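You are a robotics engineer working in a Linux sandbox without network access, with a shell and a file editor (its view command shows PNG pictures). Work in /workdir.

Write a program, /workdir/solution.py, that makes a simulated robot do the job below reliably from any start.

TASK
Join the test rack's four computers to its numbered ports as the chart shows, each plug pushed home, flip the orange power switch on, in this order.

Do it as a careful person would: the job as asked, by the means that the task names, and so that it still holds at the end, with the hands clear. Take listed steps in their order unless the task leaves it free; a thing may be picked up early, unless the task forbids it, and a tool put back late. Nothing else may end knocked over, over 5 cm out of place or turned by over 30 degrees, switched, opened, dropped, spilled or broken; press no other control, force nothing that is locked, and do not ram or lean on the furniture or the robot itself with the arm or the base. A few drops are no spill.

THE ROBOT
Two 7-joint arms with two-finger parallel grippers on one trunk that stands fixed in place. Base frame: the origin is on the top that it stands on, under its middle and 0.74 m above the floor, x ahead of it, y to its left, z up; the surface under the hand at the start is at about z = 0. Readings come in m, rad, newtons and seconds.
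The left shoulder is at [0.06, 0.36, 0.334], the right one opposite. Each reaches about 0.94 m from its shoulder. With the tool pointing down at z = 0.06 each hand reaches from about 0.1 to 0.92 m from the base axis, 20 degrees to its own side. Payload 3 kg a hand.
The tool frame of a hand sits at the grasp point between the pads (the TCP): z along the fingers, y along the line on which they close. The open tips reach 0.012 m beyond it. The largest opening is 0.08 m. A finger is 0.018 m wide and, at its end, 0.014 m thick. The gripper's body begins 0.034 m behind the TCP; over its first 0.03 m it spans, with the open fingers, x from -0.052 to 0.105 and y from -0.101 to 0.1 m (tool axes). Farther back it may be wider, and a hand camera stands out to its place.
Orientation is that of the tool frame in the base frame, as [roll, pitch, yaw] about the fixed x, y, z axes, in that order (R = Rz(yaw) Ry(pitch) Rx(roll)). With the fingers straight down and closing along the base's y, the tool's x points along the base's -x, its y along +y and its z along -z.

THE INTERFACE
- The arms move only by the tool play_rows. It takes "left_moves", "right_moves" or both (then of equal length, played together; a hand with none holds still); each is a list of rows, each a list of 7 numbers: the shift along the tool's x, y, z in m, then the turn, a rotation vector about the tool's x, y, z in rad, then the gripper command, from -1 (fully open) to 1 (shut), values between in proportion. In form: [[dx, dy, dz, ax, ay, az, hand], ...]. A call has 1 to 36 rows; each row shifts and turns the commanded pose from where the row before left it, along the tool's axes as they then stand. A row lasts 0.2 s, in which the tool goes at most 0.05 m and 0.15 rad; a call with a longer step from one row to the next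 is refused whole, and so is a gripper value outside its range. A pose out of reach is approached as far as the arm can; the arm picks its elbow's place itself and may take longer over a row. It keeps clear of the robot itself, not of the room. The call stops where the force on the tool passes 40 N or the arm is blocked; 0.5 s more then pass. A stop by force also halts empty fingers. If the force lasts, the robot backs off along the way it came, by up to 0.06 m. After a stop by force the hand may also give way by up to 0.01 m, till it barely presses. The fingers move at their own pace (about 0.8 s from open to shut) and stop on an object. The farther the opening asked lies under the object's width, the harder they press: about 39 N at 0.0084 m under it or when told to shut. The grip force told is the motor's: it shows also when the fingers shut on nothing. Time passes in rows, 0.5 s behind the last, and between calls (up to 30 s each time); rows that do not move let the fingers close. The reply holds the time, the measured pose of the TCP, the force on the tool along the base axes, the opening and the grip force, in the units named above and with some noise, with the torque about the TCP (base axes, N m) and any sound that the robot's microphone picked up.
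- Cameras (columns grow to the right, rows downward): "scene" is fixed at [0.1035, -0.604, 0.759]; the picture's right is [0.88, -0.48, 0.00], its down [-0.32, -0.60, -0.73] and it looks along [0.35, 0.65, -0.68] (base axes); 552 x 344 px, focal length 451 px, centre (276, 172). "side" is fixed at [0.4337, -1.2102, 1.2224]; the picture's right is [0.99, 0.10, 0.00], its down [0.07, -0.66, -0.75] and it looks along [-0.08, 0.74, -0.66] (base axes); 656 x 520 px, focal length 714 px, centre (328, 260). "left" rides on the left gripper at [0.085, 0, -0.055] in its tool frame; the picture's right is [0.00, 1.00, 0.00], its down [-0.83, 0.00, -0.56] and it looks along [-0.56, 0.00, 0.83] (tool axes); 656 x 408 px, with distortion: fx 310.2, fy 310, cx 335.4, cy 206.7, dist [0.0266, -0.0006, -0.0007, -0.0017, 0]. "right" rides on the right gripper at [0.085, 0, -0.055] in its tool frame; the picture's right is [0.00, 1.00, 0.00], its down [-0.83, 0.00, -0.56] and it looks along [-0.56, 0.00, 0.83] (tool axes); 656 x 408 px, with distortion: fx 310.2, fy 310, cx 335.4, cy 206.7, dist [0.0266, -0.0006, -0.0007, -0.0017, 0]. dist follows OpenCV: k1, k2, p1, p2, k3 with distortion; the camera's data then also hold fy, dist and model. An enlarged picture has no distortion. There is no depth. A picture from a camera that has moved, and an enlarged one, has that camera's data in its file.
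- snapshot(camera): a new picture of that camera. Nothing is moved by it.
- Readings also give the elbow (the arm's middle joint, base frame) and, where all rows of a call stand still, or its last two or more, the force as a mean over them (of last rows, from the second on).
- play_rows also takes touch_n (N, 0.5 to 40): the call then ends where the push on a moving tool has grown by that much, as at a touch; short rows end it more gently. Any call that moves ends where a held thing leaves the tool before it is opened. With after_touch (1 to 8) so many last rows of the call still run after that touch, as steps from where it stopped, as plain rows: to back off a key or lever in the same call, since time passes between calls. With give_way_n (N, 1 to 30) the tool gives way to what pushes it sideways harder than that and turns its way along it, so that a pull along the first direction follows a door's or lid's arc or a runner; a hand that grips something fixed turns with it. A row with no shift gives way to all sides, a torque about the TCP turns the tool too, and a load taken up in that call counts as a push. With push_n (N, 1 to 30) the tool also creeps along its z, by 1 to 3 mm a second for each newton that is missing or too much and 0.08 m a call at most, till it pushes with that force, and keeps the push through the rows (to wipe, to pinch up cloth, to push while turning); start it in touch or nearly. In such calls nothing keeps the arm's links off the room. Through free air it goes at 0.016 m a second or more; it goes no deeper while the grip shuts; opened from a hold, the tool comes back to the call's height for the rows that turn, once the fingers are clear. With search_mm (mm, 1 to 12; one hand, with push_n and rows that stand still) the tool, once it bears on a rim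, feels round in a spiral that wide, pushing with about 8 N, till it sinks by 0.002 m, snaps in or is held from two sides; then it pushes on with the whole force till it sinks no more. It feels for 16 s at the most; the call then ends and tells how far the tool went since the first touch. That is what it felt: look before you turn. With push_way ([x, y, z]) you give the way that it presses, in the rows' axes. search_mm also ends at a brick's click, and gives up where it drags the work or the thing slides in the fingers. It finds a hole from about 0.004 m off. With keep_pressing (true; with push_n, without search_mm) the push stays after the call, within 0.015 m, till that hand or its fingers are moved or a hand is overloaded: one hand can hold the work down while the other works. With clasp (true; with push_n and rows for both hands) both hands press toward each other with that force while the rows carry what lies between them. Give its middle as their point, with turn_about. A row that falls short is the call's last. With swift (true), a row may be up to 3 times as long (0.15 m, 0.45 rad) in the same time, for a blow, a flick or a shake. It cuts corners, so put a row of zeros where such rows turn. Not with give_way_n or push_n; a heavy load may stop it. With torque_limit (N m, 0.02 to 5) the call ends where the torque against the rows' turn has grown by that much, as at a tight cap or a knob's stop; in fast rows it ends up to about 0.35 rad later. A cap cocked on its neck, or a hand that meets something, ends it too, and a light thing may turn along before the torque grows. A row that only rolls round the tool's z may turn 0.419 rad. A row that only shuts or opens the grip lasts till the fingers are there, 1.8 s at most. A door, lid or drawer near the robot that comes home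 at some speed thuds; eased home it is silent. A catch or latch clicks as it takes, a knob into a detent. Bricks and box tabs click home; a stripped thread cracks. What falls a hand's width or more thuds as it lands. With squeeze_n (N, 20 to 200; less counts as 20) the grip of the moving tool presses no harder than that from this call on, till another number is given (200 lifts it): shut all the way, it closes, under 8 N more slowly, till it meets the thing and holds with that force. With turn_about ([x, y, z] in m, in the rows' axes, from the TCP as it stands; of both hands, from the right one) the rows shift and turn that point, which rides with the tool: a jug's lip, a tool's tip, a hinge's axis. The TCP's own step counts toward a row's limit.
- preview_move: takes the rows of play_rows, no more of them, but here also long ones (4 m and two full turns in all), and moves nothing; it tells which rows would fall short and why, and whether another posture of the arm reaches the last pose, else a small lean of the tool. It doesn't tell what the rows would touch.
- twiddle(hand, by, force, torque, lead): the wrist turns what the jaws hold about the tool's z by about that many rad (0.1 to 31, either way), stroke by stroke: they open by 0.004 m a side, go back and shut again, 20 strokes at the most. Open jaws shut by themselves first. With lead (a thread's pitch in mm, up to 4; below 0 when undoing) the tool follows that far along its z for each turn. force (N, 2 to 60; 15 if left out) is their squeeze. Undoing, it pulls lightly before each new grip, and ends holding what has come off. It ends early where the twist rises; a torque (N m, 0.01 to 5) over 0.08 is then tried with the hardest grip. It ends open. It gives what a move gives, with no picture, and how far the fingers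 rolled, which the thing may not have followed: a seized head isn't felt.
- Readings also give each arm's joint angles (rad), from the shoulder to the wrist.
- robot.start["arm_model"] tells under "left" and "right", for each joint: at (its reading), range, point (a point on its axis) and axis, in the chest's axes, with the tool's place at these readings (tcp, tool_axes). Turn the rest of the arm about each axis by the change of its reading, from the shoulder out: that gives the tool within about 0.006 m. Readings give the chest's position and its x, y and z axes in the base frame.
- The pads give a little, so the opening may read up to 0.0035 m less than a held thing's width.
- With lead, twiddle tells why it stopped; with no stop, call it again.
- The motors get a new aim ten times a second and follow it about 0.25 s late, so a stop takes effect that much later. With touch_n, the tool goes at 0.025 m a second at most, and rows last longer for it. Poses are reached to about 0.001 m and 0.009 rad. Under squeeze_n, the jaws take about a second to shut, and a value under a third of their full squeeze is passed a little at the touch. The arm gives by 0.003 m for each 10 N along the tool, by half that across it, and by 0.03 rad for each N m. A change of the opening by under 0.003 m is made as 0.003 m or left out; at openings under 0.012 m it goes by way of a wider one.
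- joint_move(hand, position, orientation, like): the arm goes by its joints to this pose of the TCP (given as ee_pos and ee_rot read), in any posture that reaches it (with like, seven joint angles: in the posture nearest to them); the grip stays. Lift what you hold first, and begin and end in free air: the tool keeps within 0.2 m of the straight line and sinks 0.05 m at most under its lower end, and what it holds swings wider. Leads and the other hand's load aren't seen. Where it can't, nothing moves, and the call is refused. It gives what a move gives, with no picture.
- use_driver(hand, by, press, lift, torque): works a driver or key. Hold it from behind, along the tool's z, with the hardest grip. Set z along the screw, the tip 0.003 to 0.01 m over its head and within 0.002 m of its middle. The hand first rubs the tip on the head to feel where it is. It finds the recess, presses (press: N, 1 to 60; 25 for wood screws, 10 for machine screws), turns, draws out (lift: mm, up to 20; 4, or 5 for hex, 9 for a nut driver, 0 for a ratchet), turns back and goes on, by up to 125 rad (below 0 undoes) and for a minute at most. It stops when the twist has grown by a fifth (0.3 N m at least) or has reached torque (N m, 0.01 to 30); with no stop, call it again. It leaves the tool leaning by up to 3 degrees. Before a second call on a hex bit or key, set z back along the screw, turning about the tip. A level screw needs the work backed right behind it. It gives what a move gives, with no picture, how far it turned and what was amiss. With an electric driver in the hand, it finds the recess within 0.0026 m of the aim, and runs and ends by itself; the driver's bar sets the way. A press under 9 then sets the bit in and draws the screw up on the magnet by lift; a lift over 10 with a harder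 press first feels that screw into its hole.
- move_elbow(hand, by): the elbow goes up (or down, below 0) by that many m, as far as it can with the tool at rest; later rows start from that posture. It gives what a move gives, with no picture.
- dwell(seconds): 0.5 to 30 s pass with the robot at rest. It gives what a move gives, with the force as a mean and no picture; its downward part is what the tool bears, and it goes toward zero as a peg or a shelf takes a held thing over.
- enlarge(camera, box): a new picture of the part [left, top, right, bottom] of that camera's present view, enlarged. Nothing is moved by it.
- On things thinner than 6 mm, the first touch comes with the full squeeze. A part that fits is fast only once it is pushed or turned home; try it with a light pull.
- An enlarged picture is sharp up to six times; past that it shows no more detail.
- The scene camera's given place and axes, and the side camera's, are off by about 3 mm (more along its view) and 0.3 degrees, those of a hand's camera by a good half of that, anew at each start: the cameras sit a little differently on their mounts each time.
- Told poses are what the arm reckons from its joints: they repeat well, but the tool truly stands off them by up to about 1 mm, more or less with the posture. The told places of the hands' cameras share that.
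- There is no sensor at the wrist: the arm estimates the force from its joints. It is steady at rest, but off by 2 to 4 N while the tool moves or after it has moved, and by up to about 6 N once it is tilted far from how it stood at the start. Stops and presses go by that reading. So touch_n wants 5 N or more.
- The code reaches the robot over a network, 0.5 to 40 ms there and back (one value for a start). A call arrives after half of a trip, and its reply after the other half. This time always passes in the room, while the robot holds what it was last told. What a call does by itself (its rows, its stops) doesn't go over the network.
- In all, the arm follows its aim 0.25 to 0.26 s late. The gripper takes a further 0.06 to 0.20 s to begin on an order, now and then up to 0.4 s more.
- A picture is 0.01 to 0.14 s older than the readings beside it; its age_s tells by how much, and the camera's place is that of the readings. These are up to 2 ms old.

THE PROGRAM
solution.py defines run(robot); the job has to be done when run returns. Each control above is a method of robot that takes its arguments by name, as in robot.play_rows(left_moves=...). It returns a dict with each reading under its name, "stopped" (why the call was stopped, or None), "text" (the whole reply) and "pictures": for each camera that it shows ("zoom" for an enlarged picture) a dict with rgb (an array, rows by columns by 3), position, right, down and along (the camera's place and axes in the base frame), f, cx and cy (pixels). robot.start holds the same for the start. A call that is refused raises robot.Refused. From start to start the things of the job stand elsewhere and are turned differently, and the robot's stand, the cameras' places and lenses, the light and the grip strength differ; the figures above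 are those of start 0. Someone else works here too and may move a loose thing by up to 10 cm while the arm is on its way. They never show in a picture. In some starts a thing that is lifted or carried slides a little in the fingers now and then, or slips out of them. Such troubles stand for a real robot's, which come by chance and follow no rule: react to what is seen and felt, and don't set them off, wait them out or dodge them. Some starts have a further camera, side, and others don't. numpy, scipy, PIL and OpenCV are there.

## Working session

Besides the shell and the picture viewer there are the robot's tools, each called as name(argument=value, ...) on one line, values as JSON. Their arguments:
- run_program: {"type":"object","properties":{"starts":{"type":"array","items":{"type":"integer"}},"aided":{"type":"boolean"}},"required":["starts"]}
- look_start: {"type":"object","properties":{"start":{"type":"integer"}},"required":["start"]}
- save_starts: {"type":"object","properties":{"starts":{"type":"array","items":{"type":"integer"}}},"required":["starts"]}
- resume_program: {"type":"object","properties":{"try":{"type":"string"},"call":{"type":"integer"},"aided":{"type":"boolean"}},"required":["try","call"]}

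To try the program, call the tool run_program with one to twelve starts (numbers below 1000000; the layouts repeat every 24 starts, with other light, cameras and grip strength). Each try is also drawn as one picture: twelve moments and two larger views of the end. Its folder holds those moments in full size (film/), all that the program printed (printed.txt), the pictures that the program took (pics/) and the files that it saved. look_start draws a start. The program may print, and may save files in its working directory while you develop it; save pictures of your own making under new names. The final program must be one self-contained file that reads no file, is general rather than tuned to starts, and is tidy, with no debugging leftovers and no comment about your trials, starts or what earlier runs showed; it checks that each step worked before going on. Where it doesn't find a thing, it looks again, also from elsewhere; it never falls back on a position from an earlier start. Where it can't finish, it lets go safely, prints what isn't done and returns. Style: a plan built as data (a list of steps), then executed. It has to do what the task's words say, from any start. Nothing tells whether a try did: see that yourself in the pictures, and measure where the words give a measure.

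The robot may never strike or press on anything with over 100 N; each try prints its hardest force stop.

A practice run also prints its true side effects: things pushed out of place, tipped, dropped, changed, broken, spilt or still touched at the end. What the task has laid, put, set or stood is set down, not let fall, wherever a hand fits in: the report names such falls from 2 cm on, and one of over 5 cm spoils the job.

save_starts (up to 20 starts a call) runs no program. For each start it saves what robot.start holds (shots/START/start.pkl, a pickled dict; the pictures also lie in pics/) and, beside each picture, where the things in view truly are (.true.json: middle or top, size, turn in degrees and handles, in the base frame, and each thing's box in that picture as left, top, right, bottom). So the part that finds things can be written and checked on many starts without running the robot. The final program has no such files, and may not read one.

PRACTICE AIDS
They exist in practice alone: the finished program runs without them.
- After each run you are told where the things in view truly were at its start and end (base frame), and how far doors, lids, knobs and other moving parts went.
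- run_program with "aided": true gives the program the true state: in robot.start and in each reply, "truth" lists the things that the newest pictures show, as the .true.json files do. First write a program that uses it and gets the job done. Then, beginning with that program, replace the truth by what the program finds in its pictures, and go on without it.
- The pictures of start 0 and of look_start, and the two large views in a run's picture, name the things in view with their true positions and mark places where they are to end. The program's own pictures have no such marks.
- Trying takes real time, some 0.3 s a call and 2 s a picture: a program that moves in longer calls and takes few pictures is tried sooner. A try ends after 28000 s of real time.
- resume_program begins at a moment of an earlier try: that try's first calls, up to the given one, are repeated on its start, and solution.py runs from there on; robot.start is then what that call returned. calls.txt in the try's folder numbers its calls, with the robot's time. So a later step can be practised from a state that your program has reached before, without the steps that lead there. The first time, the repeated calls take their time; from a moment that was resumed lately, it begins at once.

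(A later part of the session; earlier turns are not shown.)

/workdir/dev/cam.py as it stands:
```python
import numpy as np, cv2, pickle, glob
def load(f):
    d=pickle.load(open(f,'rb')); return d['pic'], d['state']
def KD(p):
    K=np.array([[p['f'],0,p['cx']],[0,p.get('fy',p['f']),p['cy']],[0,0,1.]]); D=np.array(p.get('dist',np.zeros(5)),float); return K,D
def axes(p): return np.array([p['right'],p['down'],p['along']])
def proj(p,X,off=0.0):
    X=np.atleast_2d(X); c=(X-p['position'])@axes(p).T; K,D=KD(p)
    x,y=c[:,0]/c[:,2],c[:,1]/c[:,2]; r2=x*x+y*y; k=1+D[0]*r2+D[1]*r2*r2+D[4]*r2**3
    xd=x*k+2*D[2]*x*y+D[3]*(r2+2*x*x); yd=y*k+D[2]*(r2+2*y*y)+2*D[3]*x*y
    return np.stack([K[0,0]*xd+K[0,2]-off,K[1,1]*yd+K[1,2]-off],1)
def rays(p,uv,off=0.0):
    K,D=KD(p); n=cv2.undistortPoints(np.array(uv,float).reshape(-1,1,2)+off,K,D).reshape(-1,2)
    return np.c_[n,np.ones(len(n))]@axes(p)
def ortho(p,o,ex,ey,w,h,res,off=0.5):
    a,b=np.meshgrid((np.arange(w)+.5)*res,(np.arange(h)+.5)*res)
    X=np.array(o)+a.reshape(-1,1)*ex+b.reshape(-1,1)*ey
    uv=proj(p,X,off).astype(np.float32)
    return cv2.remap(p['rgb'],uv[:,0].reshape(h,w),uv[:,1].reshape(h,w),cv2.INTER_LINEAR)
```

```bash
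cd /workdir; cat src/b_arm.py src/c_view.py
```

```text
class Linkage:
    """Kinematics of one arm, and the choice of a roomy posture for a pose."""

    def __init__(self, start, side):
        model = start["arm_model"][side]
        chest, origin = np.array(start["chest axes"]).T, np.array(start["chest position"])
        self.rest = np.array(model["at"])
        self.axes = np.array(model["axis"]) @ chest.T
        self.axes /= np.linalg.norm(self.axes, axis=1)[:, None]
        self.points = np.array(model["point"]) @ chest.T + origin
        self.tcp = chest @ model["tcp"] + origin
        self.tool = Rotation.from_matrix(chest @ np.array(model["tool_axes"]).T).as_matrix()
        self.low, self.high = np.array(model["range"]).T
        self.sign = 1 if side == "left" else -1
        self.shoulder = self.points[0]

    def forward(self, joints):
        """Place and axes of the tool, the Jacobian, and a point on each joint."""
        axes, points = np.empty((7, 3)), np.empty((7, 3))
        spin, shift = np.eye(3), np.zeros(3)
        for i in range(7):
            axes[i], points[i] = spin @ self.axes[i], spin @ self.points[i] + shift
            spin = spin @ turn(self.axes[i] * (joints[i] - self.rest[i]))
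            shift = points[i] - spin @ self.points[i]
        place = spin @ self.tcp + shift
        jacobian = np.vstack([np.cross(axes, place - points).T, 0.3 * axes.T])
        return place, spin @ self.tool, jacobian, points

    def solve(self, joints, place, axes, fixed=None):
        for _ in range(25):
            now, now_axes, jacobian, _ = self.forward(joints)
            error = np.r_[place - now, 0.3 * turn_between(now_axes, axes)]
            if np.linalg.norm(error) < 3e-4:
                return joints
            if fixed is not None:
                jacobian[:, fixed] = 0
            step = jacobian.T @ np.linalg.solve(jacobian @ jacobian.T + 1e-5 * np.eye(6), error)
            joints = np.clip(joints + step * min(1, 0.5 / abs(step).max()), self.low, self.high)
        return None

    def awkwardness(self, joints):
        """Grows near joint ends, singular postures, the mast, the arm's base and the sides."""
        place, axes, jacobian, points = self.forward(joints)
        margin = np.minimum(joints - self.low, self.high - joints)
        share = np.linspace(0, 1, 6)[:, None]
        links = np.vstack([points[3] + share * (points[4] - points[3]), points[2], points[6]])
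        hand = place + HAND_PROBES @ axes.T
        mast = np.hypot(*links[:, :2].T).min()
        base = min(np.hypot(*(links[4:6] - self.shoulder)[:, :2].T).min() - 0.06,
                   np.hypot(*(hand - self.shoulder)[:, :2].T).min())
        outward = (self.sign * links[:, 1]).max() - abs(self.shoulder[1])
        crowding = np.maximum(0, [0.16 - mast, 0.14 - base, outward - 0.03])
        return (np.sum(0.05 / (margin + 0.01)) + 0.1 * joints[4] ** 2 + 0.3 * joints[2] ** 2
                + 0.004 / np.linalg.svd(jacobian, compute_uv=False)[-1] + 1000 * crowding @ crowding)

    def postures(self, place, axes, near=None):
        """(cost, joints) of the postures that reach a pose, the best first."""
        reach = np.arctan2(*(place - self.shoulder)[1::-1])
        heading = np.arctan2(-axes[1, 0], -axes[0, 0])
        found = []
        for wrist in np.linspace(-2.4, 2.4, 17):
            last = wrapped(self.sign * (heading - reach) - wrist + 0.8) - 0.8
            seed = np.clip([-self.sign * reach, 0.3, 0, 2.5, wrist, 0.3, last], self.low, self.high)
            joints = self.solve(seed, place, axes, fixed=4)
            if joints is not None:
                away = 0 if near is None else 0.05 * np.sum((joints - near) ** 2)
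                found.append((self.awkwardness(joints) + away, joints))
        return sorted(found, key=lambda item: item[0])


class Arm:
    """Moves and pictures of one hand; keeps track of the pose that it was last told."""

    def __init__(self, robot, readings, side):
        self.robot, self.readings, self.side = robot, readings, side
        self.linkage = Linkage(robot.start, side)
        self.grip = -1.0
        self.aim_at_present_pose()
        picture = robot.start["pictures"][side]
        self.lens = picture
        self.camera_place = self.axes.T @ (picture["position"] - self.place)
        self.camera_axes = np.array([picture[k] for k in ("right", "down", "along")]) @ self.axes

    @property
    def place(self):
        return np.array(self.readings[self.side + "_ee_pos"])

    @property
    def axes(self):
        return Rotation.from_euler("xyz", self.readings[self.side + "_ee_rot"]).as_matrix()

    @property
    def joints(self):
        return np.array(self.readings[self.side + "_joint angles"])

    @property
    def force(self):
        return np.array(self.readings[self.side + "_contact_force"])

    @property
    def opening(self):
        return self.readings[self.side + "_width"]

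    def aim_at_present_pose(self):
        self.aim, self.aim_axes = self.place, self.axes

    def call(self, control, **arguments):
        try:
            reply = getattr(self.robot, control)(**arguments)
        except self.robot.Refused as refusal:
            raise Trouble(f"{control} was refused: {refusal}") from None
        self.readings.update(reply)
        return reply

    def play(self, rows, **options):
        reply = self.call("play_rows", **{self.side + "_moves": rows}, **options)
        short = "out of reach" in reply["text"]
        if reply["stopped"] or short or "push_n" in options:
            self.aim_at_present_pose()
        if short:
            raise Trouble("a move fell short")
        return reply

    def line(self, place, axes=None, step=0.02, **options):
        """Straight move of the tool; returns the reply."""
        axes = self.aim_axes if axes is None else axes
        shift, spin = place - self.aim, self.aim_axes.T @ turn_between(self.aim_axes, axes)
        count = int(np.ceil(max(np.linalg.norm(shift) / step, np.linalg.norm(spin) / 0.08, 1)))
        count = min(count, 36)
        rows = [[*((self.aim_axes @ turn(spin * i / count)).T @ shift / count).tolist(),
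                 *(spin / count).tolist(), self.grip] for i in range(count)]
        self.aim, self.aim_axes = np.array(place), axes
        return self.play(rows, **options)

    def rest(self, rows=1, **options):
        return self.play([[0.0] * 6 + [self.grip]] * rows, **options)

    def set_opening(self, width):
        grip = float(1 - width / 0.04)
        if grip != self.grip:
            self.grip = grip
            self.rest()

    def travel(self, place, axes, slack=0.04):
        """Move by the joints into a roomy posture, keeping the hand near the straight way."""
        for _, joints in self.linkage.postures(place, axes, self.joints)[:4]:
            stations = self.stations(self.joints, joints, slack)
            if stations is None:
                continue
            goals = [self.linkage.forward(station)[:2] for station in stations[:-1]]
            try:
                for station, goal in zip(stations, goals + [(place, axes)]):
                    reply = self.joint_move(station, *goal)
                    if reply["stopped"]:
                        break
            except Trouble:
                continue
            if reply["stopped"]:
                self.aim_at_present_pose()
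                raise Trouble("the arm was stopped on its way")
            return
        raise Trouble("the arm finds no way to that pose")

    def joint_move(self, joints, place, axes):
        reply = self.call("joint_move", hand=self.side, position=place.tolist(), like=joints.tolist(),
                          orientation=Rotation.from_matrix(axes).as_euler("xyz").tolist())
        self.aim, self.aim_axes = np.array(place), axes
        return reply

    def stations(self, first, last, slack, depth=0):
        """Postures through which joint moves neither swing wide nor sink; None if none are found."""
        place, axes = self.linkage.forward(first)[:2]
        end, end_axes = self.linkage.forward(last)[:2]
        spin = turn_between(axes, end_axes)
        strays = []
        for share in (0.25, 0.5, 0.75):
            real, real_axes = self.linkage.forward(first + share * (last - first))[:2]
            wanted = place + share * (end - place) + HAND_PROBES @ (turn(share * spin) @ axes).T
            strays.append(real + HAND_PROBES @ real_axes.T - wanted)
        strays = np.vstack(strays)
        if np.linalg.norm(strays, axis=1).max() < slack and -strays[:, 2].min() < 0.4 * slack:
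            return [last]
        middle = self.linkage.solve((first + last) / 2, (place + end) / 2, turn(spin / 2) @ axes)
        if middle is None or depth == 4:
            return None
        before = self.stations(first, middle, slack, depth + 1)
        after = before and self.stations(middle, last, slack, depth + 1)
        return after and before + after

    def view(self, picture):
        return View(picture, self.place + self.axes @ self.camera_place, self.camera_axes @ self.axes.T)

    def look(self):
        return self.view(self.call("snapshot", camera=self.side)["pictures"][self.side])

    def look_closer(self, point, width):
        """Enlarged picture, so many pixels wide, round a point of the room."""
        whole = self.view(self.lens)
        size = np.array(whole.rgb.shape[1::-1])
        half = size * width / size[0] / 2
        middle = np.clip(whole.pixels(point), half, size - half)
        box = [int(edge) for edge in (*(middle - half), *(middle + half))]
        return self.view(self.call("enlarge", camera=self.side, box=box)["pictures"]["zoom"])


class View:
    """A picture and the camera that took it."""

    def __init__(self, picture, place, axes):
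        self.rgb, self.place, self.axes = picture["rgb"], place, axes
        self.focal = np.array([picture["f"], picture.get("fy", picture["f"])])
        self.centre = np.array([picture["cx"], picture["cy"]]) - 0.5
        self.distortion = np.array(picture.get("dist", np.zeros(5)), float)

    def pixels(self, points):
        local = (np.asarray(points) - self.place) @ self.axes.T
        depth = np.maximum(local[..., 2], 1e-4)
        x, y = np.clip(local[..., 0] / depth, -3, 3), np.clip(local[..., 1] / depth, -3, 3)
        k1, k2, p1, p2, k3 = self.distortion
        square = x * x + y * y
        radial = 1 + square * (k1 + square * (k2 + square * k3))
        bent = np.stack([x * radial + 2 * p1 * x * y + p2 * (square + 2 * x * x),
                         y * radial + 2 * p2 * x * y + p1 * (square + 2 * y * y)], -1)
        return bent * self.focal + self.centre

    def ray(self, pixel):
        flat = ((np.asarray(pixel, float) - self.centre) / self.focal).reshape(1, 1, 2)
        return np.r_[cv2.undistortPoints(flat, np.eye(3), self.distortion).ravel(), 1] @ self.axes

    def on_plane(self, direction, point, normal):
        return self.place + direction * ((point - self.place) @ normal) / (direction @ normal)

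    def shows(self, points, border=0):
        pixels = self.pixels(points)
        size = np.array(self.rgb.shape[1::-1]) - 1
        return np.all((pixels >= border) & (pixels <= size - border), axis=-1)

    def sample(self, image, points):
        return sample(image, self.pixels(points))

    def flatten(self, image, middle, across, down, size, scale):
        """The image as it lies on a plane of the room: size in pixels, scale in m a pixel."""
        columns, rows = [(np.arange(n) - (n - 1) / 2) * scale for n in size]
        return self.sample(image, middle + columns[None, :, None] * across + rows[:, None, None] * down)


def sample(image, pixels):
    where = np.atleast_2d(pixels[..., 0]).astype(np.float32), np.atleast_2d(pixels[..., 1]).astype(np.float32)
    return cv2.remap(image, *where, cv2.INTER_LINEAR).reshape(pixels.shape[:-1] + image.shape[2:])


def log_brightness(rgb, blur=0.7):
    return cv2.GaussianBlur(np.log(rgb.astype(np.float32).mean(2) + 8), (0, 0), blur)


def best_match(scores):
    """Highest score of a map and its (column, row), between pixels; None on the map's rim."""
    _, best, _, (column, row) = cv2.minMaxLoc(scores)
    if not (0 < column < scores.shape[1] - 1 and 0 < row < scores.shape[0] - 1):
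        return best, None
    return best, np.array([column + peak_offset(*scores[row, column - 1:column + 2]),
                           row + peak_offset(*scores[row - 1:row + 2, column])])


# Edges of a dark finger pad: tool x, distance out from its gripping face, tool z; in mm.
PAD_EDGES = np.array([[[8.8, -1.1, 9.7], [8.8, 9.0, 9.8]], [[8.8, 9.0, 9.8], [8.8, 9.3, -5.5]],
                      [[8.8, 8.0, -5.7], [-8.8, 8.3, -5.4]], [[-8.8, 8.3, -5.4], [-8.8, 0, -5.2]],
                      [[-8.8, 0, -5.2], [-8.8, 0, 1.3]]]) * 1e-3


def calibrate(arm, picture, opening):
    """Find where the camera truly sits on the hand, from the open pads in its picture."""
    bright = log_brightness(picture["rgb"])
    share = np.linspace(0.12, 0.88, 12)[:, None]
    along = PAD_EDGES[:, 1:] - PAD_EDGES[:, :1]
    outline = (PAD_EDGES[:, :1] + share * along + [0, opening / 2, 0]).reshape(-1, 3)
    ahead = outline + 0.01 * np.repeat(along[:, 0], len(share), 0)
    shifts = np.stack(np.meshgrid(*[np.arange(-36.0, 37)] * 2), -1)

    def camera(change):
        return View(picture, arm.camera_place + change[:3], turn([0, 0, change[3]]) @ arm.camera_axes)

    change = np.zeros(4)
    for _ in range(3):
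        view, seen = camera(change), []
        for side in (1, -1):
            pixels = view.pixels(outline * [1, side, 1])
            tangent = view.pixels(ahead * [1, side, 1]) - pixels
            outward = side * tangent[:, ::-1] * [1, -1] / np.linalg.norm(tangent, axis=1)[:, None]
            contrast = sum(np.tanh(2 * (sample(bright, shifts + pixel + out) - sample(bright, shifts + pixel - out)))
                           for pixel, out in zip(pixels, outward)) / len(pixels)
            score, where = best_match(contrast.astype(np.float32))
            if where is None or score < 0.25:
                raise Trouble("the pads are not clear in the picture")
            seen.append(pixels.mean(0) + where + shifts[0, 0])
        change = least_squares(lambda c: np.ravel([camera(c).pixels(outline * [1, side, 1]).mean(0)
                                                   for side in (1, -1)]) - np.ravel(seen), change, x_scale=1e-3).x
    view = camera(change)
    arm.camera_place, arm.camera_axes = view.place, view.axes
    return change, score
```

```bash
cd /workdir; cat dev/rec.py dev/e11.py dev/mont.py; ls runs/013_start9 runs/013_start2
```

```text
import pickle, sys
class Rec: n=0; quiet=False
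def keep(view, arm, tag):
    pickle.dump({'rgb':view.rgb,'place':view.place,'axes':view.axes,'focal':view.focal,'centre':view.centre,'distortion':view.distortion,
                 'side':arm.side,'tcp':arm.place,'tool':arm.axes,'opening':arm.opening,'truth':arm.readings.get('truth')},open(f'v{Rec.n:03d}_{tag}.pkl','wb')); Rec.n+=1
    return view
_call=Arm.call
def call(self,control,**kw):
    try: r=_call(self,control,**kw)
    except Trouble as e: print('  REFUSED',self.side[0],e,kw.get('position'),np.round(kw.get('like',0),2)); raise
    if control not in('snapshot','enlarge','preview_move'):
        ex=[l for l in r['text'].split('\n') if not l.startswith(('left_','right_','time','chest','left joints','right joints','stops so far','stopped'))]
        st=r['stopped'] or ''
        st='TOUCH' if 'as much as was asked' in st else st[:110]
        print(f"  {r['time']:.0f} {self.side[0]} {control[:5]}",' '.join('%.1f'%v for v in self.place*1e3),'F',' '.join('%.0f'%v for v in self.force),'w%.1f'%(self.opening*1e3),
              np.round(self.joints,1).tolist() if control=='joint_move' else '',st,*[e[:150] for e in ex])
    return r
Arm.call=call
def tplugs(arm,name=''):
    return sorted([t for t in arm.readings['truth'] if t['name'].endswith(name+' plug')],key=lambda t:-t['centre'][0])
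def thead(t): return wrapped(np.radians(t['yaw']+90))
def overview(A,fx,yc):
    A.travel(np.array([fx-0.1,yc,0.27]),tool_axes(0,-0.42)); A.set_opening(0.08); return keep(A.look(),A,'over')
def one(A,fx,yc,name,jack,off,tips,roll):
    overview(A,fx,yc)
    T=[t for t in tplugs(A,name) if t['centre'][2]<0.03]
    if not T or T[0]['centre'][0]>fx-0.105: print('skip',name,T); return
    t=T[0]; h=thead(t); c=np.array(t['centre']); TILT=0.05
    p=c-0.004*level(h); p[2]=0.0125+tips
    Q=tool_axes(h,TILT,roll*np.sign(-h))
    A.travel(p+0.1*UP,Q); A.set_opening(0.026); keep(A.look(),A,'hover'); keep(A.look_closer(c,120),A,'hzoom')
    A.line(p+0.015*UP); A.line(p,step=0.004,touch_n=6); A.set_opening(0)
    A.line(p+0.03*UP)
    A.travel(np.array([p[0],p[1],0.07]),tool_axes(h,TILT),0.012)
    y=yc+JACK_SIDEWAYS[jack]; z=p[2]+0.042
    A.travel(np.array([fx-0.062,y,0.07]),tool_axes(0,TILT),0.012)
    A.line(np.array([fx-0.062,y,z])); A.rest()
    keep(A.look(),A,'held'); keep(A.look_closer(np.array([fx-0.02,y,0.053]),150),A,'nose')
    print([ (t['centre'],t['yaw'],t['tilt']) for t in tplugs(A,name) if t['centre'][2]>0.03])
    y+=off[0]; z+=off[1]
    A.line(np.array([fx-0.032,y,z]))
    r=A.line(np.array([fx-0.022,y,z]),step=0.002,touch_n=7)
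    if r['stopped']:
        keep(A.look_closer(np.array([fx,y,0.051]),120),A,'blocked')
        r=A.rest(3,push_n=20,search_mm=4,push_way=(A.axes.T@[1,0,0]).tolist())
    else:
        r=A.line(np.array([fx-0.007,y,z]),step=0.002,touch_n=25)
    A.rest(2); A.line(A.place); A.line(A.place-[0.002,0,0],step=0.001); A.rest(2); A.line(A.place)
    A.set_opening(0.019); A.line(A.place+0.03*UP); keep(A.look(),A,'done')
    print([ (t['centre'],t['yaw'],t['tilt']) for t in tplugs(A,name)])
    A.travel(A.place+[-0.02,0,0.06],A.axes,0.015)
def park(A): A.travel(np.array([0.38,0.37*A.linkage.sign,0.36]),tool_axes(0))
def run(robot):
    rd=dict(robot.start); L,R=Arm(robot,rd,'left'),Arm(robot,rd,'right')
    sw=[t for t in robot.start['truth'] if 'switch' in t['name']]
    for A in (L,R):
        print(calibrate(A,robot.start['pictures'][A.side],A.opening)); A.line(np.array([0.42,A.place[1],A.place[2]]),step=0.04)
    park(L)
    R.travel(np.array([0.36,0.05,0.45]),tool_axes(0,0.35)); keep(R.look(),R,'chart')
    keep(R.look_closer(np.array([0.63,0.06,0.23]),400),R,'chartz')
    R.travel(np.array([0.29,0.05,0.17]),tool_axes(0,0.25)); keep(R.look(),R,'rack')
    sw=(sw or [t for t in rd['truth'] if 'switch' in t['name']])[0]['centre']; fx=sw[0]-0.021; yc=sw[1]+0.0865
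    R.travel(np.array([fx-0.125,yc,0.17]),tool_axes(0,0.25)); keep(R.look(),R,'rack')
    for u in (0.18,0,-0.18): keep(R.look_closer(np.array([fx,yc+u,0.058]),240),R,'label')
    for A,name,j,off,tips,roll in [(R,'green',9,(0,0),0.003,0),(R,'green',4,(0.0025,0),0.005,0.12),(L,'red',0,(0,0),0.005,0),(L,'red',6,(0,0.0025),0.003,0.12)]:
        if j==0: park(R)
        try: one(A,fx,yc,name,j,off,tips,roll)
        except Trouble as e:
            print('TROUBLE',e); A.set_opening(0.02); A.line(A.place+0.03*UP)
    park(L)
    overview(R,fx,yc); y=sw[1]
    R.travel(np.array([fx-0.01,y,0.15]),tool_axes(0,0.0)); keep(R.look(),R,'switch'); R.set_opening(0)
    R.line(np.array([fx-0.003,y,0.0995])); R.line(np.array([fx+0.026,y,0.0995]),step=0.003,touch_n=12); R.rest(2)
    R.line(R.place+[-0.01,0,0.05]); R.set_opening(0.08); keep(R.look(),R,'switch')
import sys, numpy as np
from PIL import Image, ImageDraw
out, cols, *fs = sys.argv[1:]
cols=int(cols)
import pickle
ims=[Image.fromarray(pickle.load(open(f,'rb'))['pic']['rgb']) if f.endswith('pkl') else Image.open(f).convert('RGB') for f in fs]
w=max(i.width for i in ims); h=max(i.height for i in ims)
rows=(len(ims)+cols-1)//cols
M=Image.new('RGB',(w*cols,h*rows))
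for k,(i,f) in enumerate(zip(ims,fs)):
    ImageDraw.Draw(i).text((3,3),f.split('/')[-1],fill=(255,255,0))
    M.paste(i,((k%cols)*w,(k//cols)*h))
M.save(out)
runs/013_start2:
calls.txt
film
film.png
pics
printed.txt
solution.py
v000_chart.pkl
v001_chartz.pkl
v002_rack.pkl
v003_rack.pkl
v004_label.pkl
v005_label.pkl
v006_label.pkl
v007_over.pkl
v008_hover.pkl
v009_hzoom.pkl
v010_held.pkl
v011_nose.pkl
v012_blocked.pkl
v013_done.pkl
v014_over.pkl
v015_hover.pkl
v016_hzoom.pkl
v017_held.pkl
v018_nose.pkl
v019_blocked.pkl
v020_done.pkl
v021_over.pkl
v022_over.pkl
v023_over.pkl
v024_switch.pkl
v025_switch.pkl

runs/013_start9:
calls.txt
film
film.png
pics
printed.txt
solution.py
v000_chart.pkl
v001_chartz.pkl
v002_rack.pkl
v003_rack.pkl
v004_label.pkl
v005_label.pkl
v006_label.pkl
v007_over.pkl
v008_hover.pkl
v009_hzoom.pkl
v010_held.pkl
v011_nose.pkl
v012_blocked.pkl
v013_done.pkl
v014_over.pkl
v015_hover.pkl
v016_hzoom.pkl
v017_held.pkl
v018_nose.pkl
v019_blocked.pkl
v020_done.pkl
v021_over.pkl
v022_hover.pkl
v023_hzoom.pkl
v024_held.pkl
v025_nose.pkl
v026_blocked.pkl
v027_done.pkl
v028_over.pkl
v029_hover.pkl
v030_hzoom.pkl
v031_held.pkl
v032_nose.pkl
v033_blocked.pkl
v034_done.pkl
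v035_over.pkl
v036_switch.pkl
v037_switch.pkl
```

```bash
cd /workdir; cat > dev/mont.py <<'E'
import sys, numpy as np, pickle
from PIL import Image, ImageDraw
out, cols, *fs = sys.argv[1:]
cols=int(cols)
def ld(f):
    if f.endswith('pkl'):
        d=pickle.load(open(f,'rb')); return Image.fromarray(d['rgb'] if 'rgb' in d else d['pic']['rgb'])
    return Image.open(f).convert('RGB')
ims=[ld(f) for f in fs]
w=max(i.width for i in ims); h=max(i.height for i in ims)
rows=(len(ims)+cols-1)//cols
M=Image.new('RGB',(w*cols,h*rows))
for k,(i,f) in enumerate(zip(ims,fs)):
    ImageDraw.Draw(i).text((3,3),'/'.join(f.split('/')[-2:]),fill=(255,255,0))
    M.paste(i,((k%cols)*w,(k//cols)*h))
M.save(out)
E
python dev/mont.py tmp/a.png 2 runs/013_start9/v00[0-7]*.pkl; cat dev/m3.py; head -30 tmp/truths.txt
```

```text
from cam import *
import sys
from scipy.optimize import least_squares
from scipy.spatial.transform import Rotation as Rot
JY=np.array([213.5,145,80,48,16,-16,-48,-80,-145,-213.5])*1e-3
res=0.00025
def tmpl():
    s=4; r=res/s; w,h=int(0.025/res)*s,int(0.019/res)*s
    a,b=np.meshgrid((np.arange(w)+.5-w/2)*r,(np.arange(h)+.5-h/2)*r)
    t=((abs(a)<.0095)&(abs(b)<.0075))&~((abs(a)<.0063)&(abs(b)<.0043))
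    return cv2.GaussianBlur(cv2.resize(t.astype(np.float32),(w//s,h//s),interpolation=cv2.INTER_AREA),(0,0),1.0)
T=tmpl()
def find(p,X,OFF):
    W,H=T.shape[1]+56,T.shape[0]+56
    o=np.array(X)+[0,W/2*res,H/2*res]
    c=proj(p,[o,o+[0,-W*res,-H*res],o+[0,0,-H*res],o+[0,-W*res,0]])
    if c.min()<-5 or c[:,0].max()>660 or c[:,1].max()>412: return None
    im=ortho(p,o,np.array([0,-1,0]),np.array([0,0,-1]),W,H,res,OFF).astype(np.float32)[:,:,1]
    m=cv2.matchTemplate(im,T,cv2.TM_CCOEFF_NORMED); _,v,_,(i,j)=cv2.minMaxLoc(m)
    if v<0.75 or not(0<i<56 and 0<j<56): return None
    di=.5*(m[j,i-1]-m[j,i+1])/(m[j,i-1]-2*m[j,i]+m[j,i+1]); dj=.5*(m[j-1,i]-m[j+1,i])/(m[j-1,i]-2*m[j,i]+m[j+1,i])
    return np.array(X)+[0,-(i+di-28)*res,-(j+dj-28)*res],v
for OFF in [0.5,0.0]:
  obs=[]
  for f in sorted(glob.glob('../runs/00[345]_start0/k*.pkl')):
    if 'scene' in f or 'side' in f: continue
    p,s=load(f); o=[]
    for k,y in enumerate(JY):
        r=find(p,[0.415,0.068+y,0.044],OFF)
        if r: o.append((k,r[0]))
    if o:
        obs.append((f,p,s,o))
        if OFF: print(f[8:],np.round(s['right_ee_rot'],2),' '.join(f'{k}:({(X[1]-JY[k])*1e3:.1f},{X[2]*1e3:.1f})' for k,X in o))
  def resid(v,show=False):
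    out=[]
    for f,p,s,o in obs:
        R=Rot.from_euler('xyz',s['right_ee_rot']).as_matrix()
        dR=R@Rot.from_rotvec(v[3:6]).as_matrix()@R.T
        c=p['position']+R@v[:3]; e=[]
        for k,X in o:
            d=dR@(X-p['position']); y=JY[k]+np.sign(JY[k])*({0:v[10],9:v[10],1:v[11],8:v[11]}.get(k,0))
            J=np.array([v[6]-y*v[9],v[7]+y,v[8]])
            Y=c+d*(J[0]-c[0])/d[0]; e+=list((Y-J)[1:]*1e3)
        if show: print(f[8:],np.round(np.array(e).reshape(-1,2).mean(0),2),np.round(np.array(e).reshape(-1,2).std(0),2))
        out+=e
    return np.array(out)
  r=least_squares(resid,[0,0,0,0,0,0,.415,.068,.044,0,0,0],x_scale=1e-3); print(OFF,np.round(r.x*1e3,2),np.sqrt(np.mean(r.fun**2))); 
  if OFF: resid(r.x,True)
0 [0.5511, 0.2936, 0.3945] [0.5389, -0.2101, 0.3496] [0.0, -0.0002, 0.3338] [0.06, 0.36, 0.0] [ 0.1035 -0.604   0.759 ]
     air station hood [0.325, -0.32, 0.032] -90.0 0  
     blue plug [0.297, -0.027, 0.006] -22.0 90  
     blue plug [0.338, -0.044, 0.006] -22.0 90  
     green plug [0.184, -0.013, 0.006] -9.0 90  
     green plug [0.227, -0.021, 0.006] -9.0 90  
     orange power switch [0.436, -0.021, 0.089] None None [1.0, 0.0, 0.0] 
     patch chart [0.644, -0.033, 0.187] -91.0 0  
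     red plug [0.197, 0.14, 0.006] 176.0 90  
     red plug [0.24, 0.135, 0.006] 179.0 90  
     scrap tray [0.44, -0.412, 0.011] -90.0 0  
     yellow plug [0.336, 0.154, 0.006] -146.0 90  
     yellow plug [0.37, 0.183, 0.006] -150.0 90  
1 [0.6173, 0.3263, 0.4012] [0.6124, -0.1538, 0.3487] [-0.0001, -0.0, 0.334] [0.06, 0.36, 0.0] [ 0.1816 -0.6361  0.7779]
     blue plug [0.33, -0.057, 0.006] -24.0 90  
     blue plug [0.371, -0.074, 0.006] -24.0 90  
     green plug [0.196, -0.084, 0.006] 11.0 90  
     green plug [0.239, -0.073, 0.006] 10.0 90  
     orange power switch [0.436, -0.021, 0.089] None None [1.0, 0.0, 0.0] 
     patch chart [0.641, 0.123, 0.187] -90.0 0  
     red plug [0.23, 0.134, 0.006] -162.0 90  
     red plug [0.272, 0.148, 0.006] -162.0 90  
     yellow plug [0.316, 0.148, 0.006] 161.0 90  
     yellow plug [0.358, 0.134, 0.006] 161.0 90  
2 [0.5908, 0.3279, 0.4403] [0.6318, -0.1512, 0.3713] [-0.0002, 0.0001, 0.3339] [0.06, 0.36, 0.0] [-0.0569 -0.2975  0.9333]
     blue plug [0.337, 0.062, 0.006] 1.0 90  
     blue plug [0.381, 0.063, 0.006] 1.0 90  
     green plug [0.19, -0.04, 0.006] 1.0 90  
     green plug [0.234, -0.04, 0.006] 1.0 90  
     orange power switch [0.436, -0.021, 0.089] None None [1.0, 0.0, 0.0] 
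```

View /workdir/tmp/a.png

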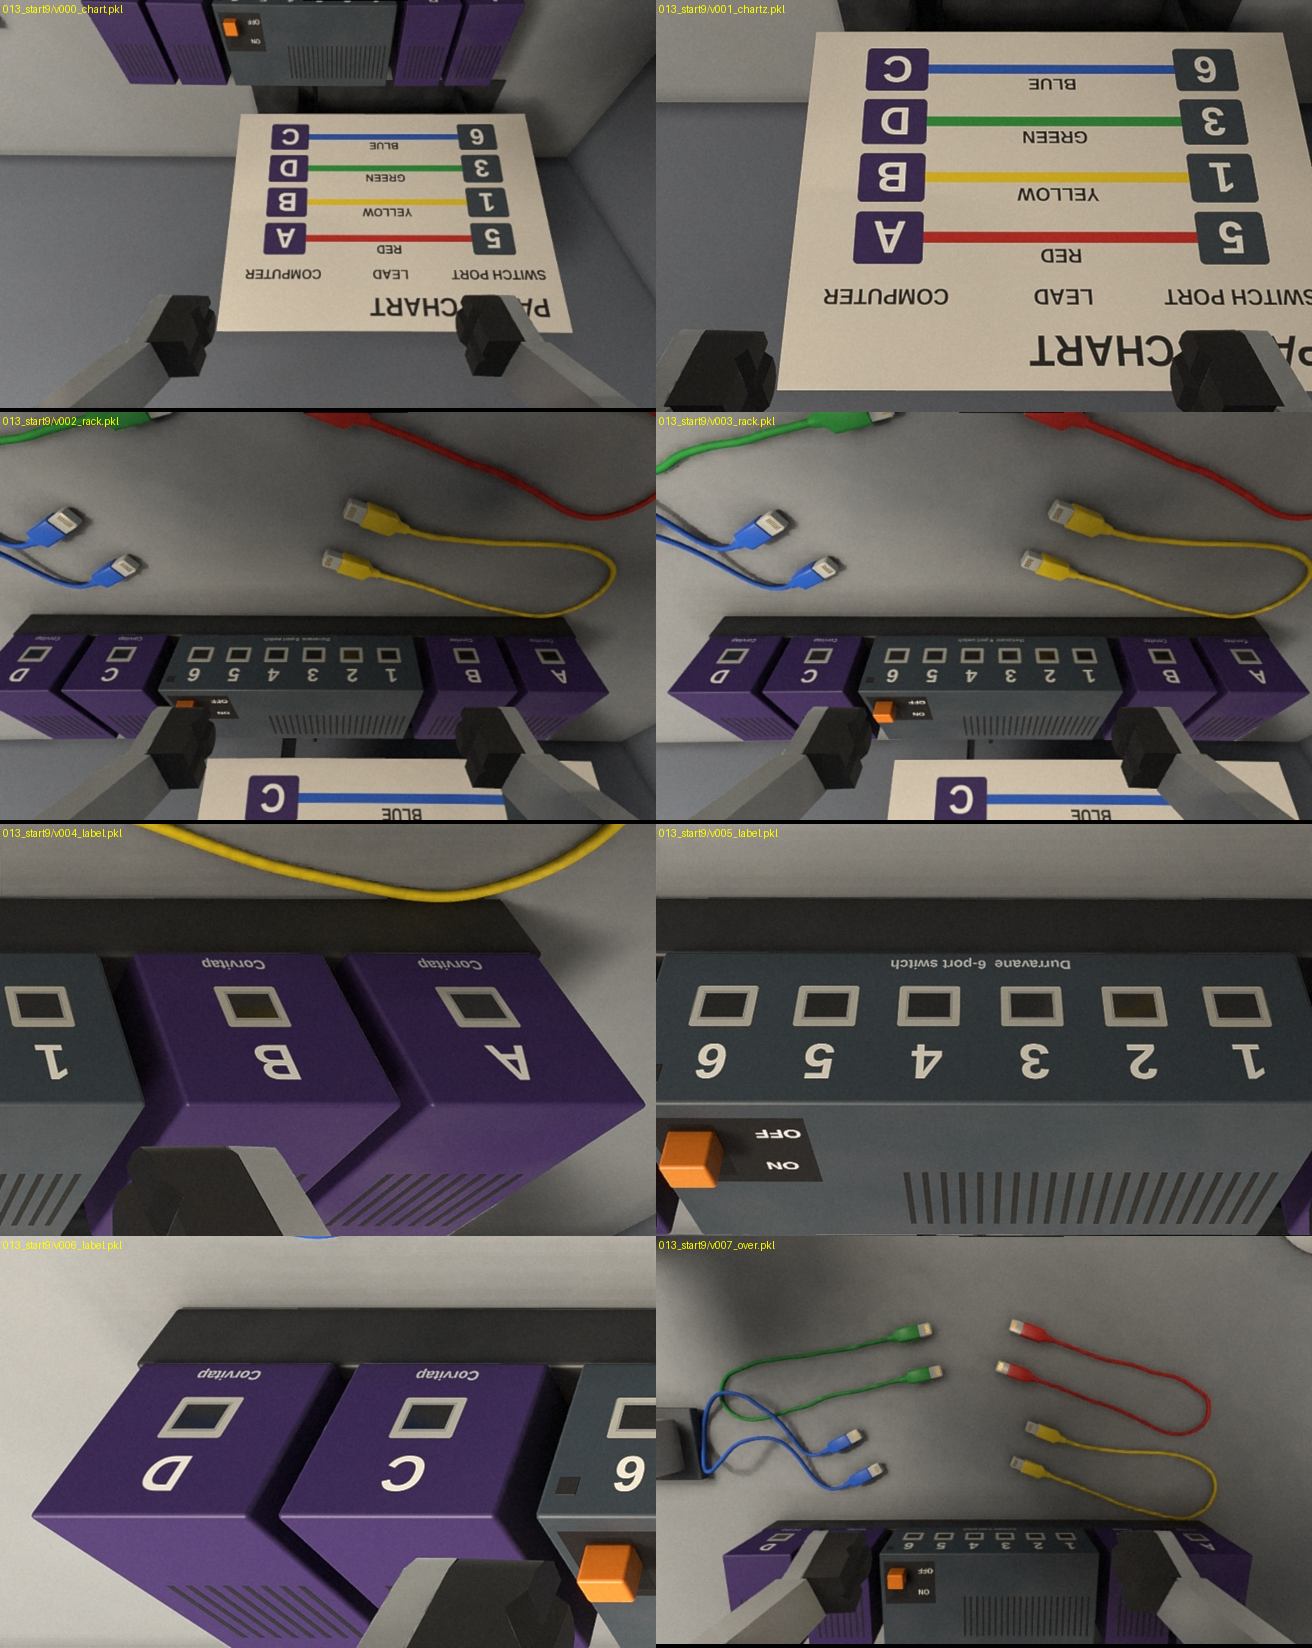

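```bash
cd /workdir; python dev/mont.py tmp/a.png 2 runs/013_start9/v0{08,09,10,11,12,13,14,18}*.pkl
```

```text
(no output)
```

View /workdir/tmp/a.png

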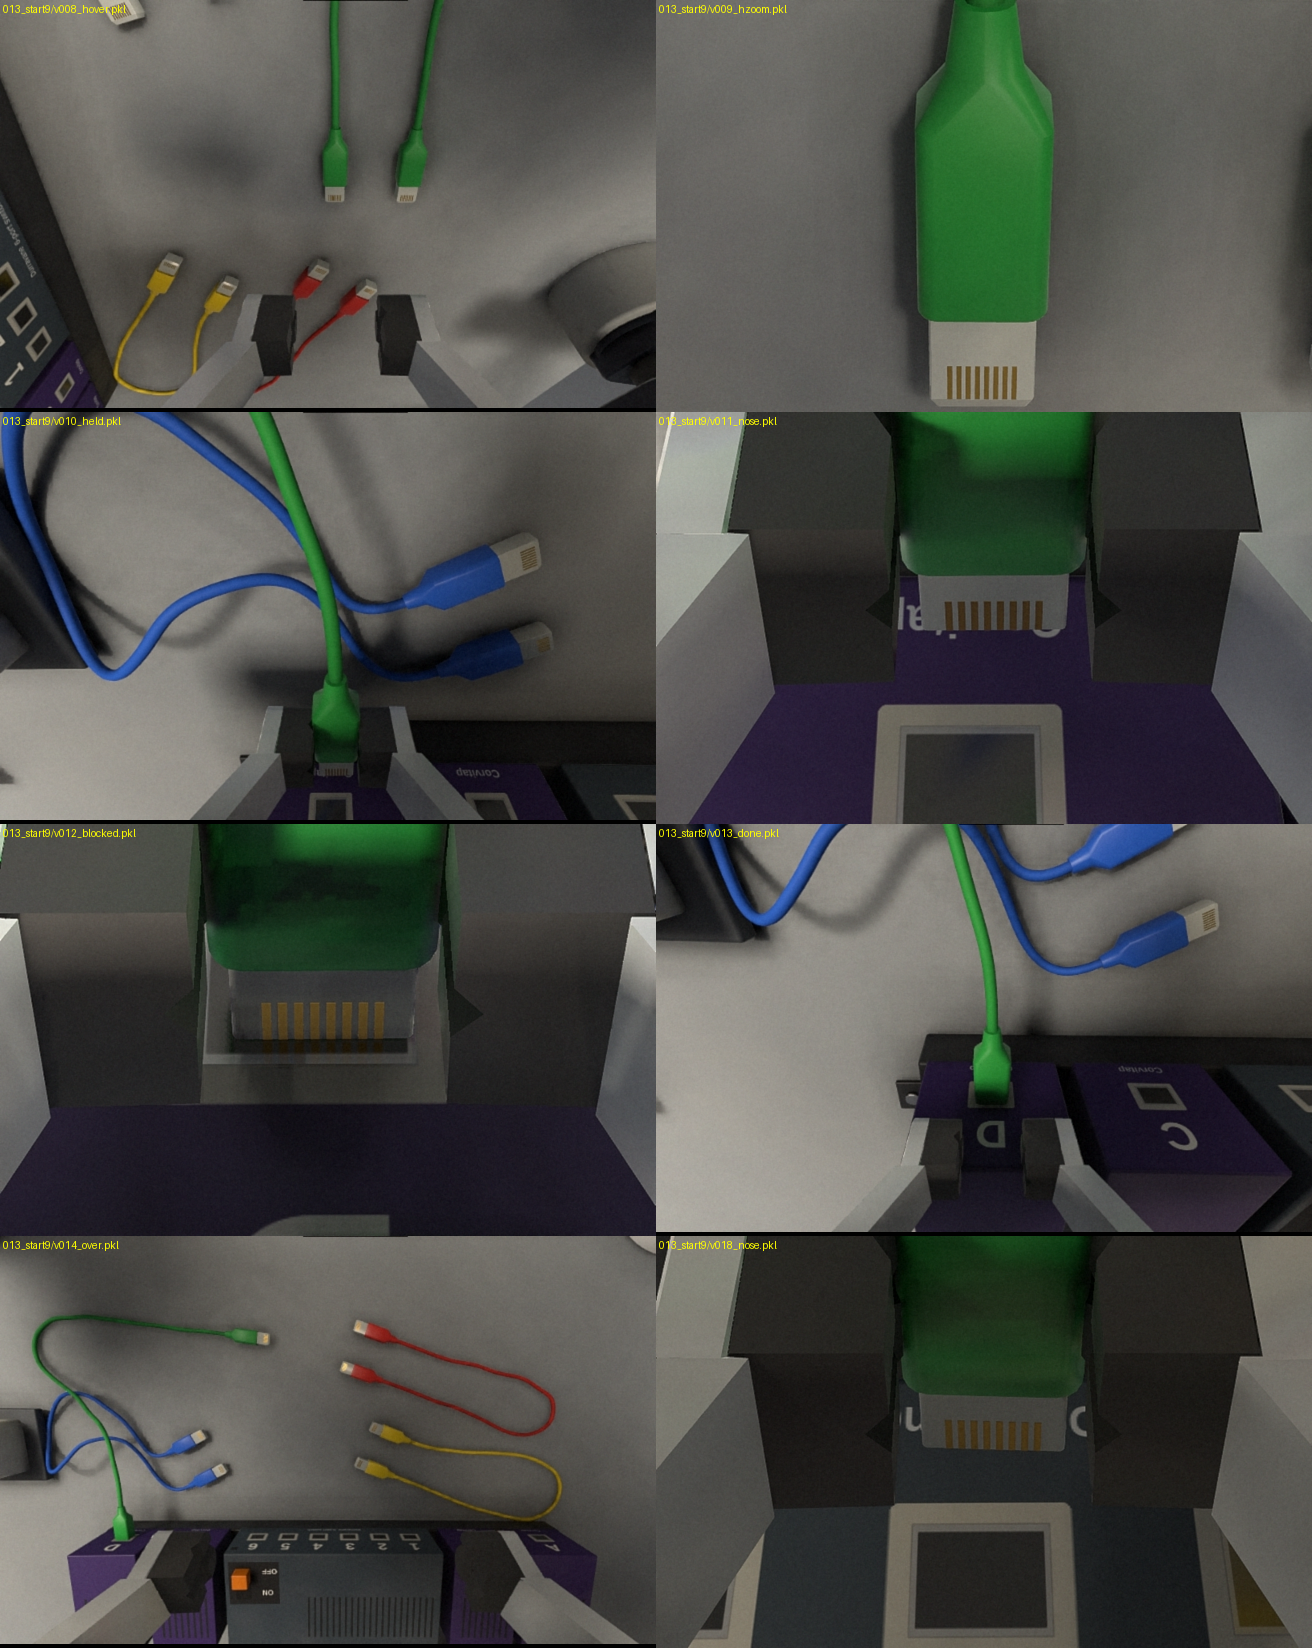

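```bash
cd /workdir; python - <<'E'
import pickle, numpy as np, cv2
ims=[]
for s in range(24):
    d=pickle.load(open(f'shots/{s}/start.pkl','rb'))
    im=cv2.resize(d['pictures']['scene']['rgb'],(386,240),interpolation=cv2.INTER_AREA).copy()
    cv2.putText(im,str(s),(5,20),0,0.7,(255,255,0),2); ims.append(im)
M=np.vstack([np.hstack(ims[i*4:i*4+4]) for i in range(6)])
cv2.imwrite('tmp/a.png',M[:,:,::-1])
E
```

```text
(no output)
```

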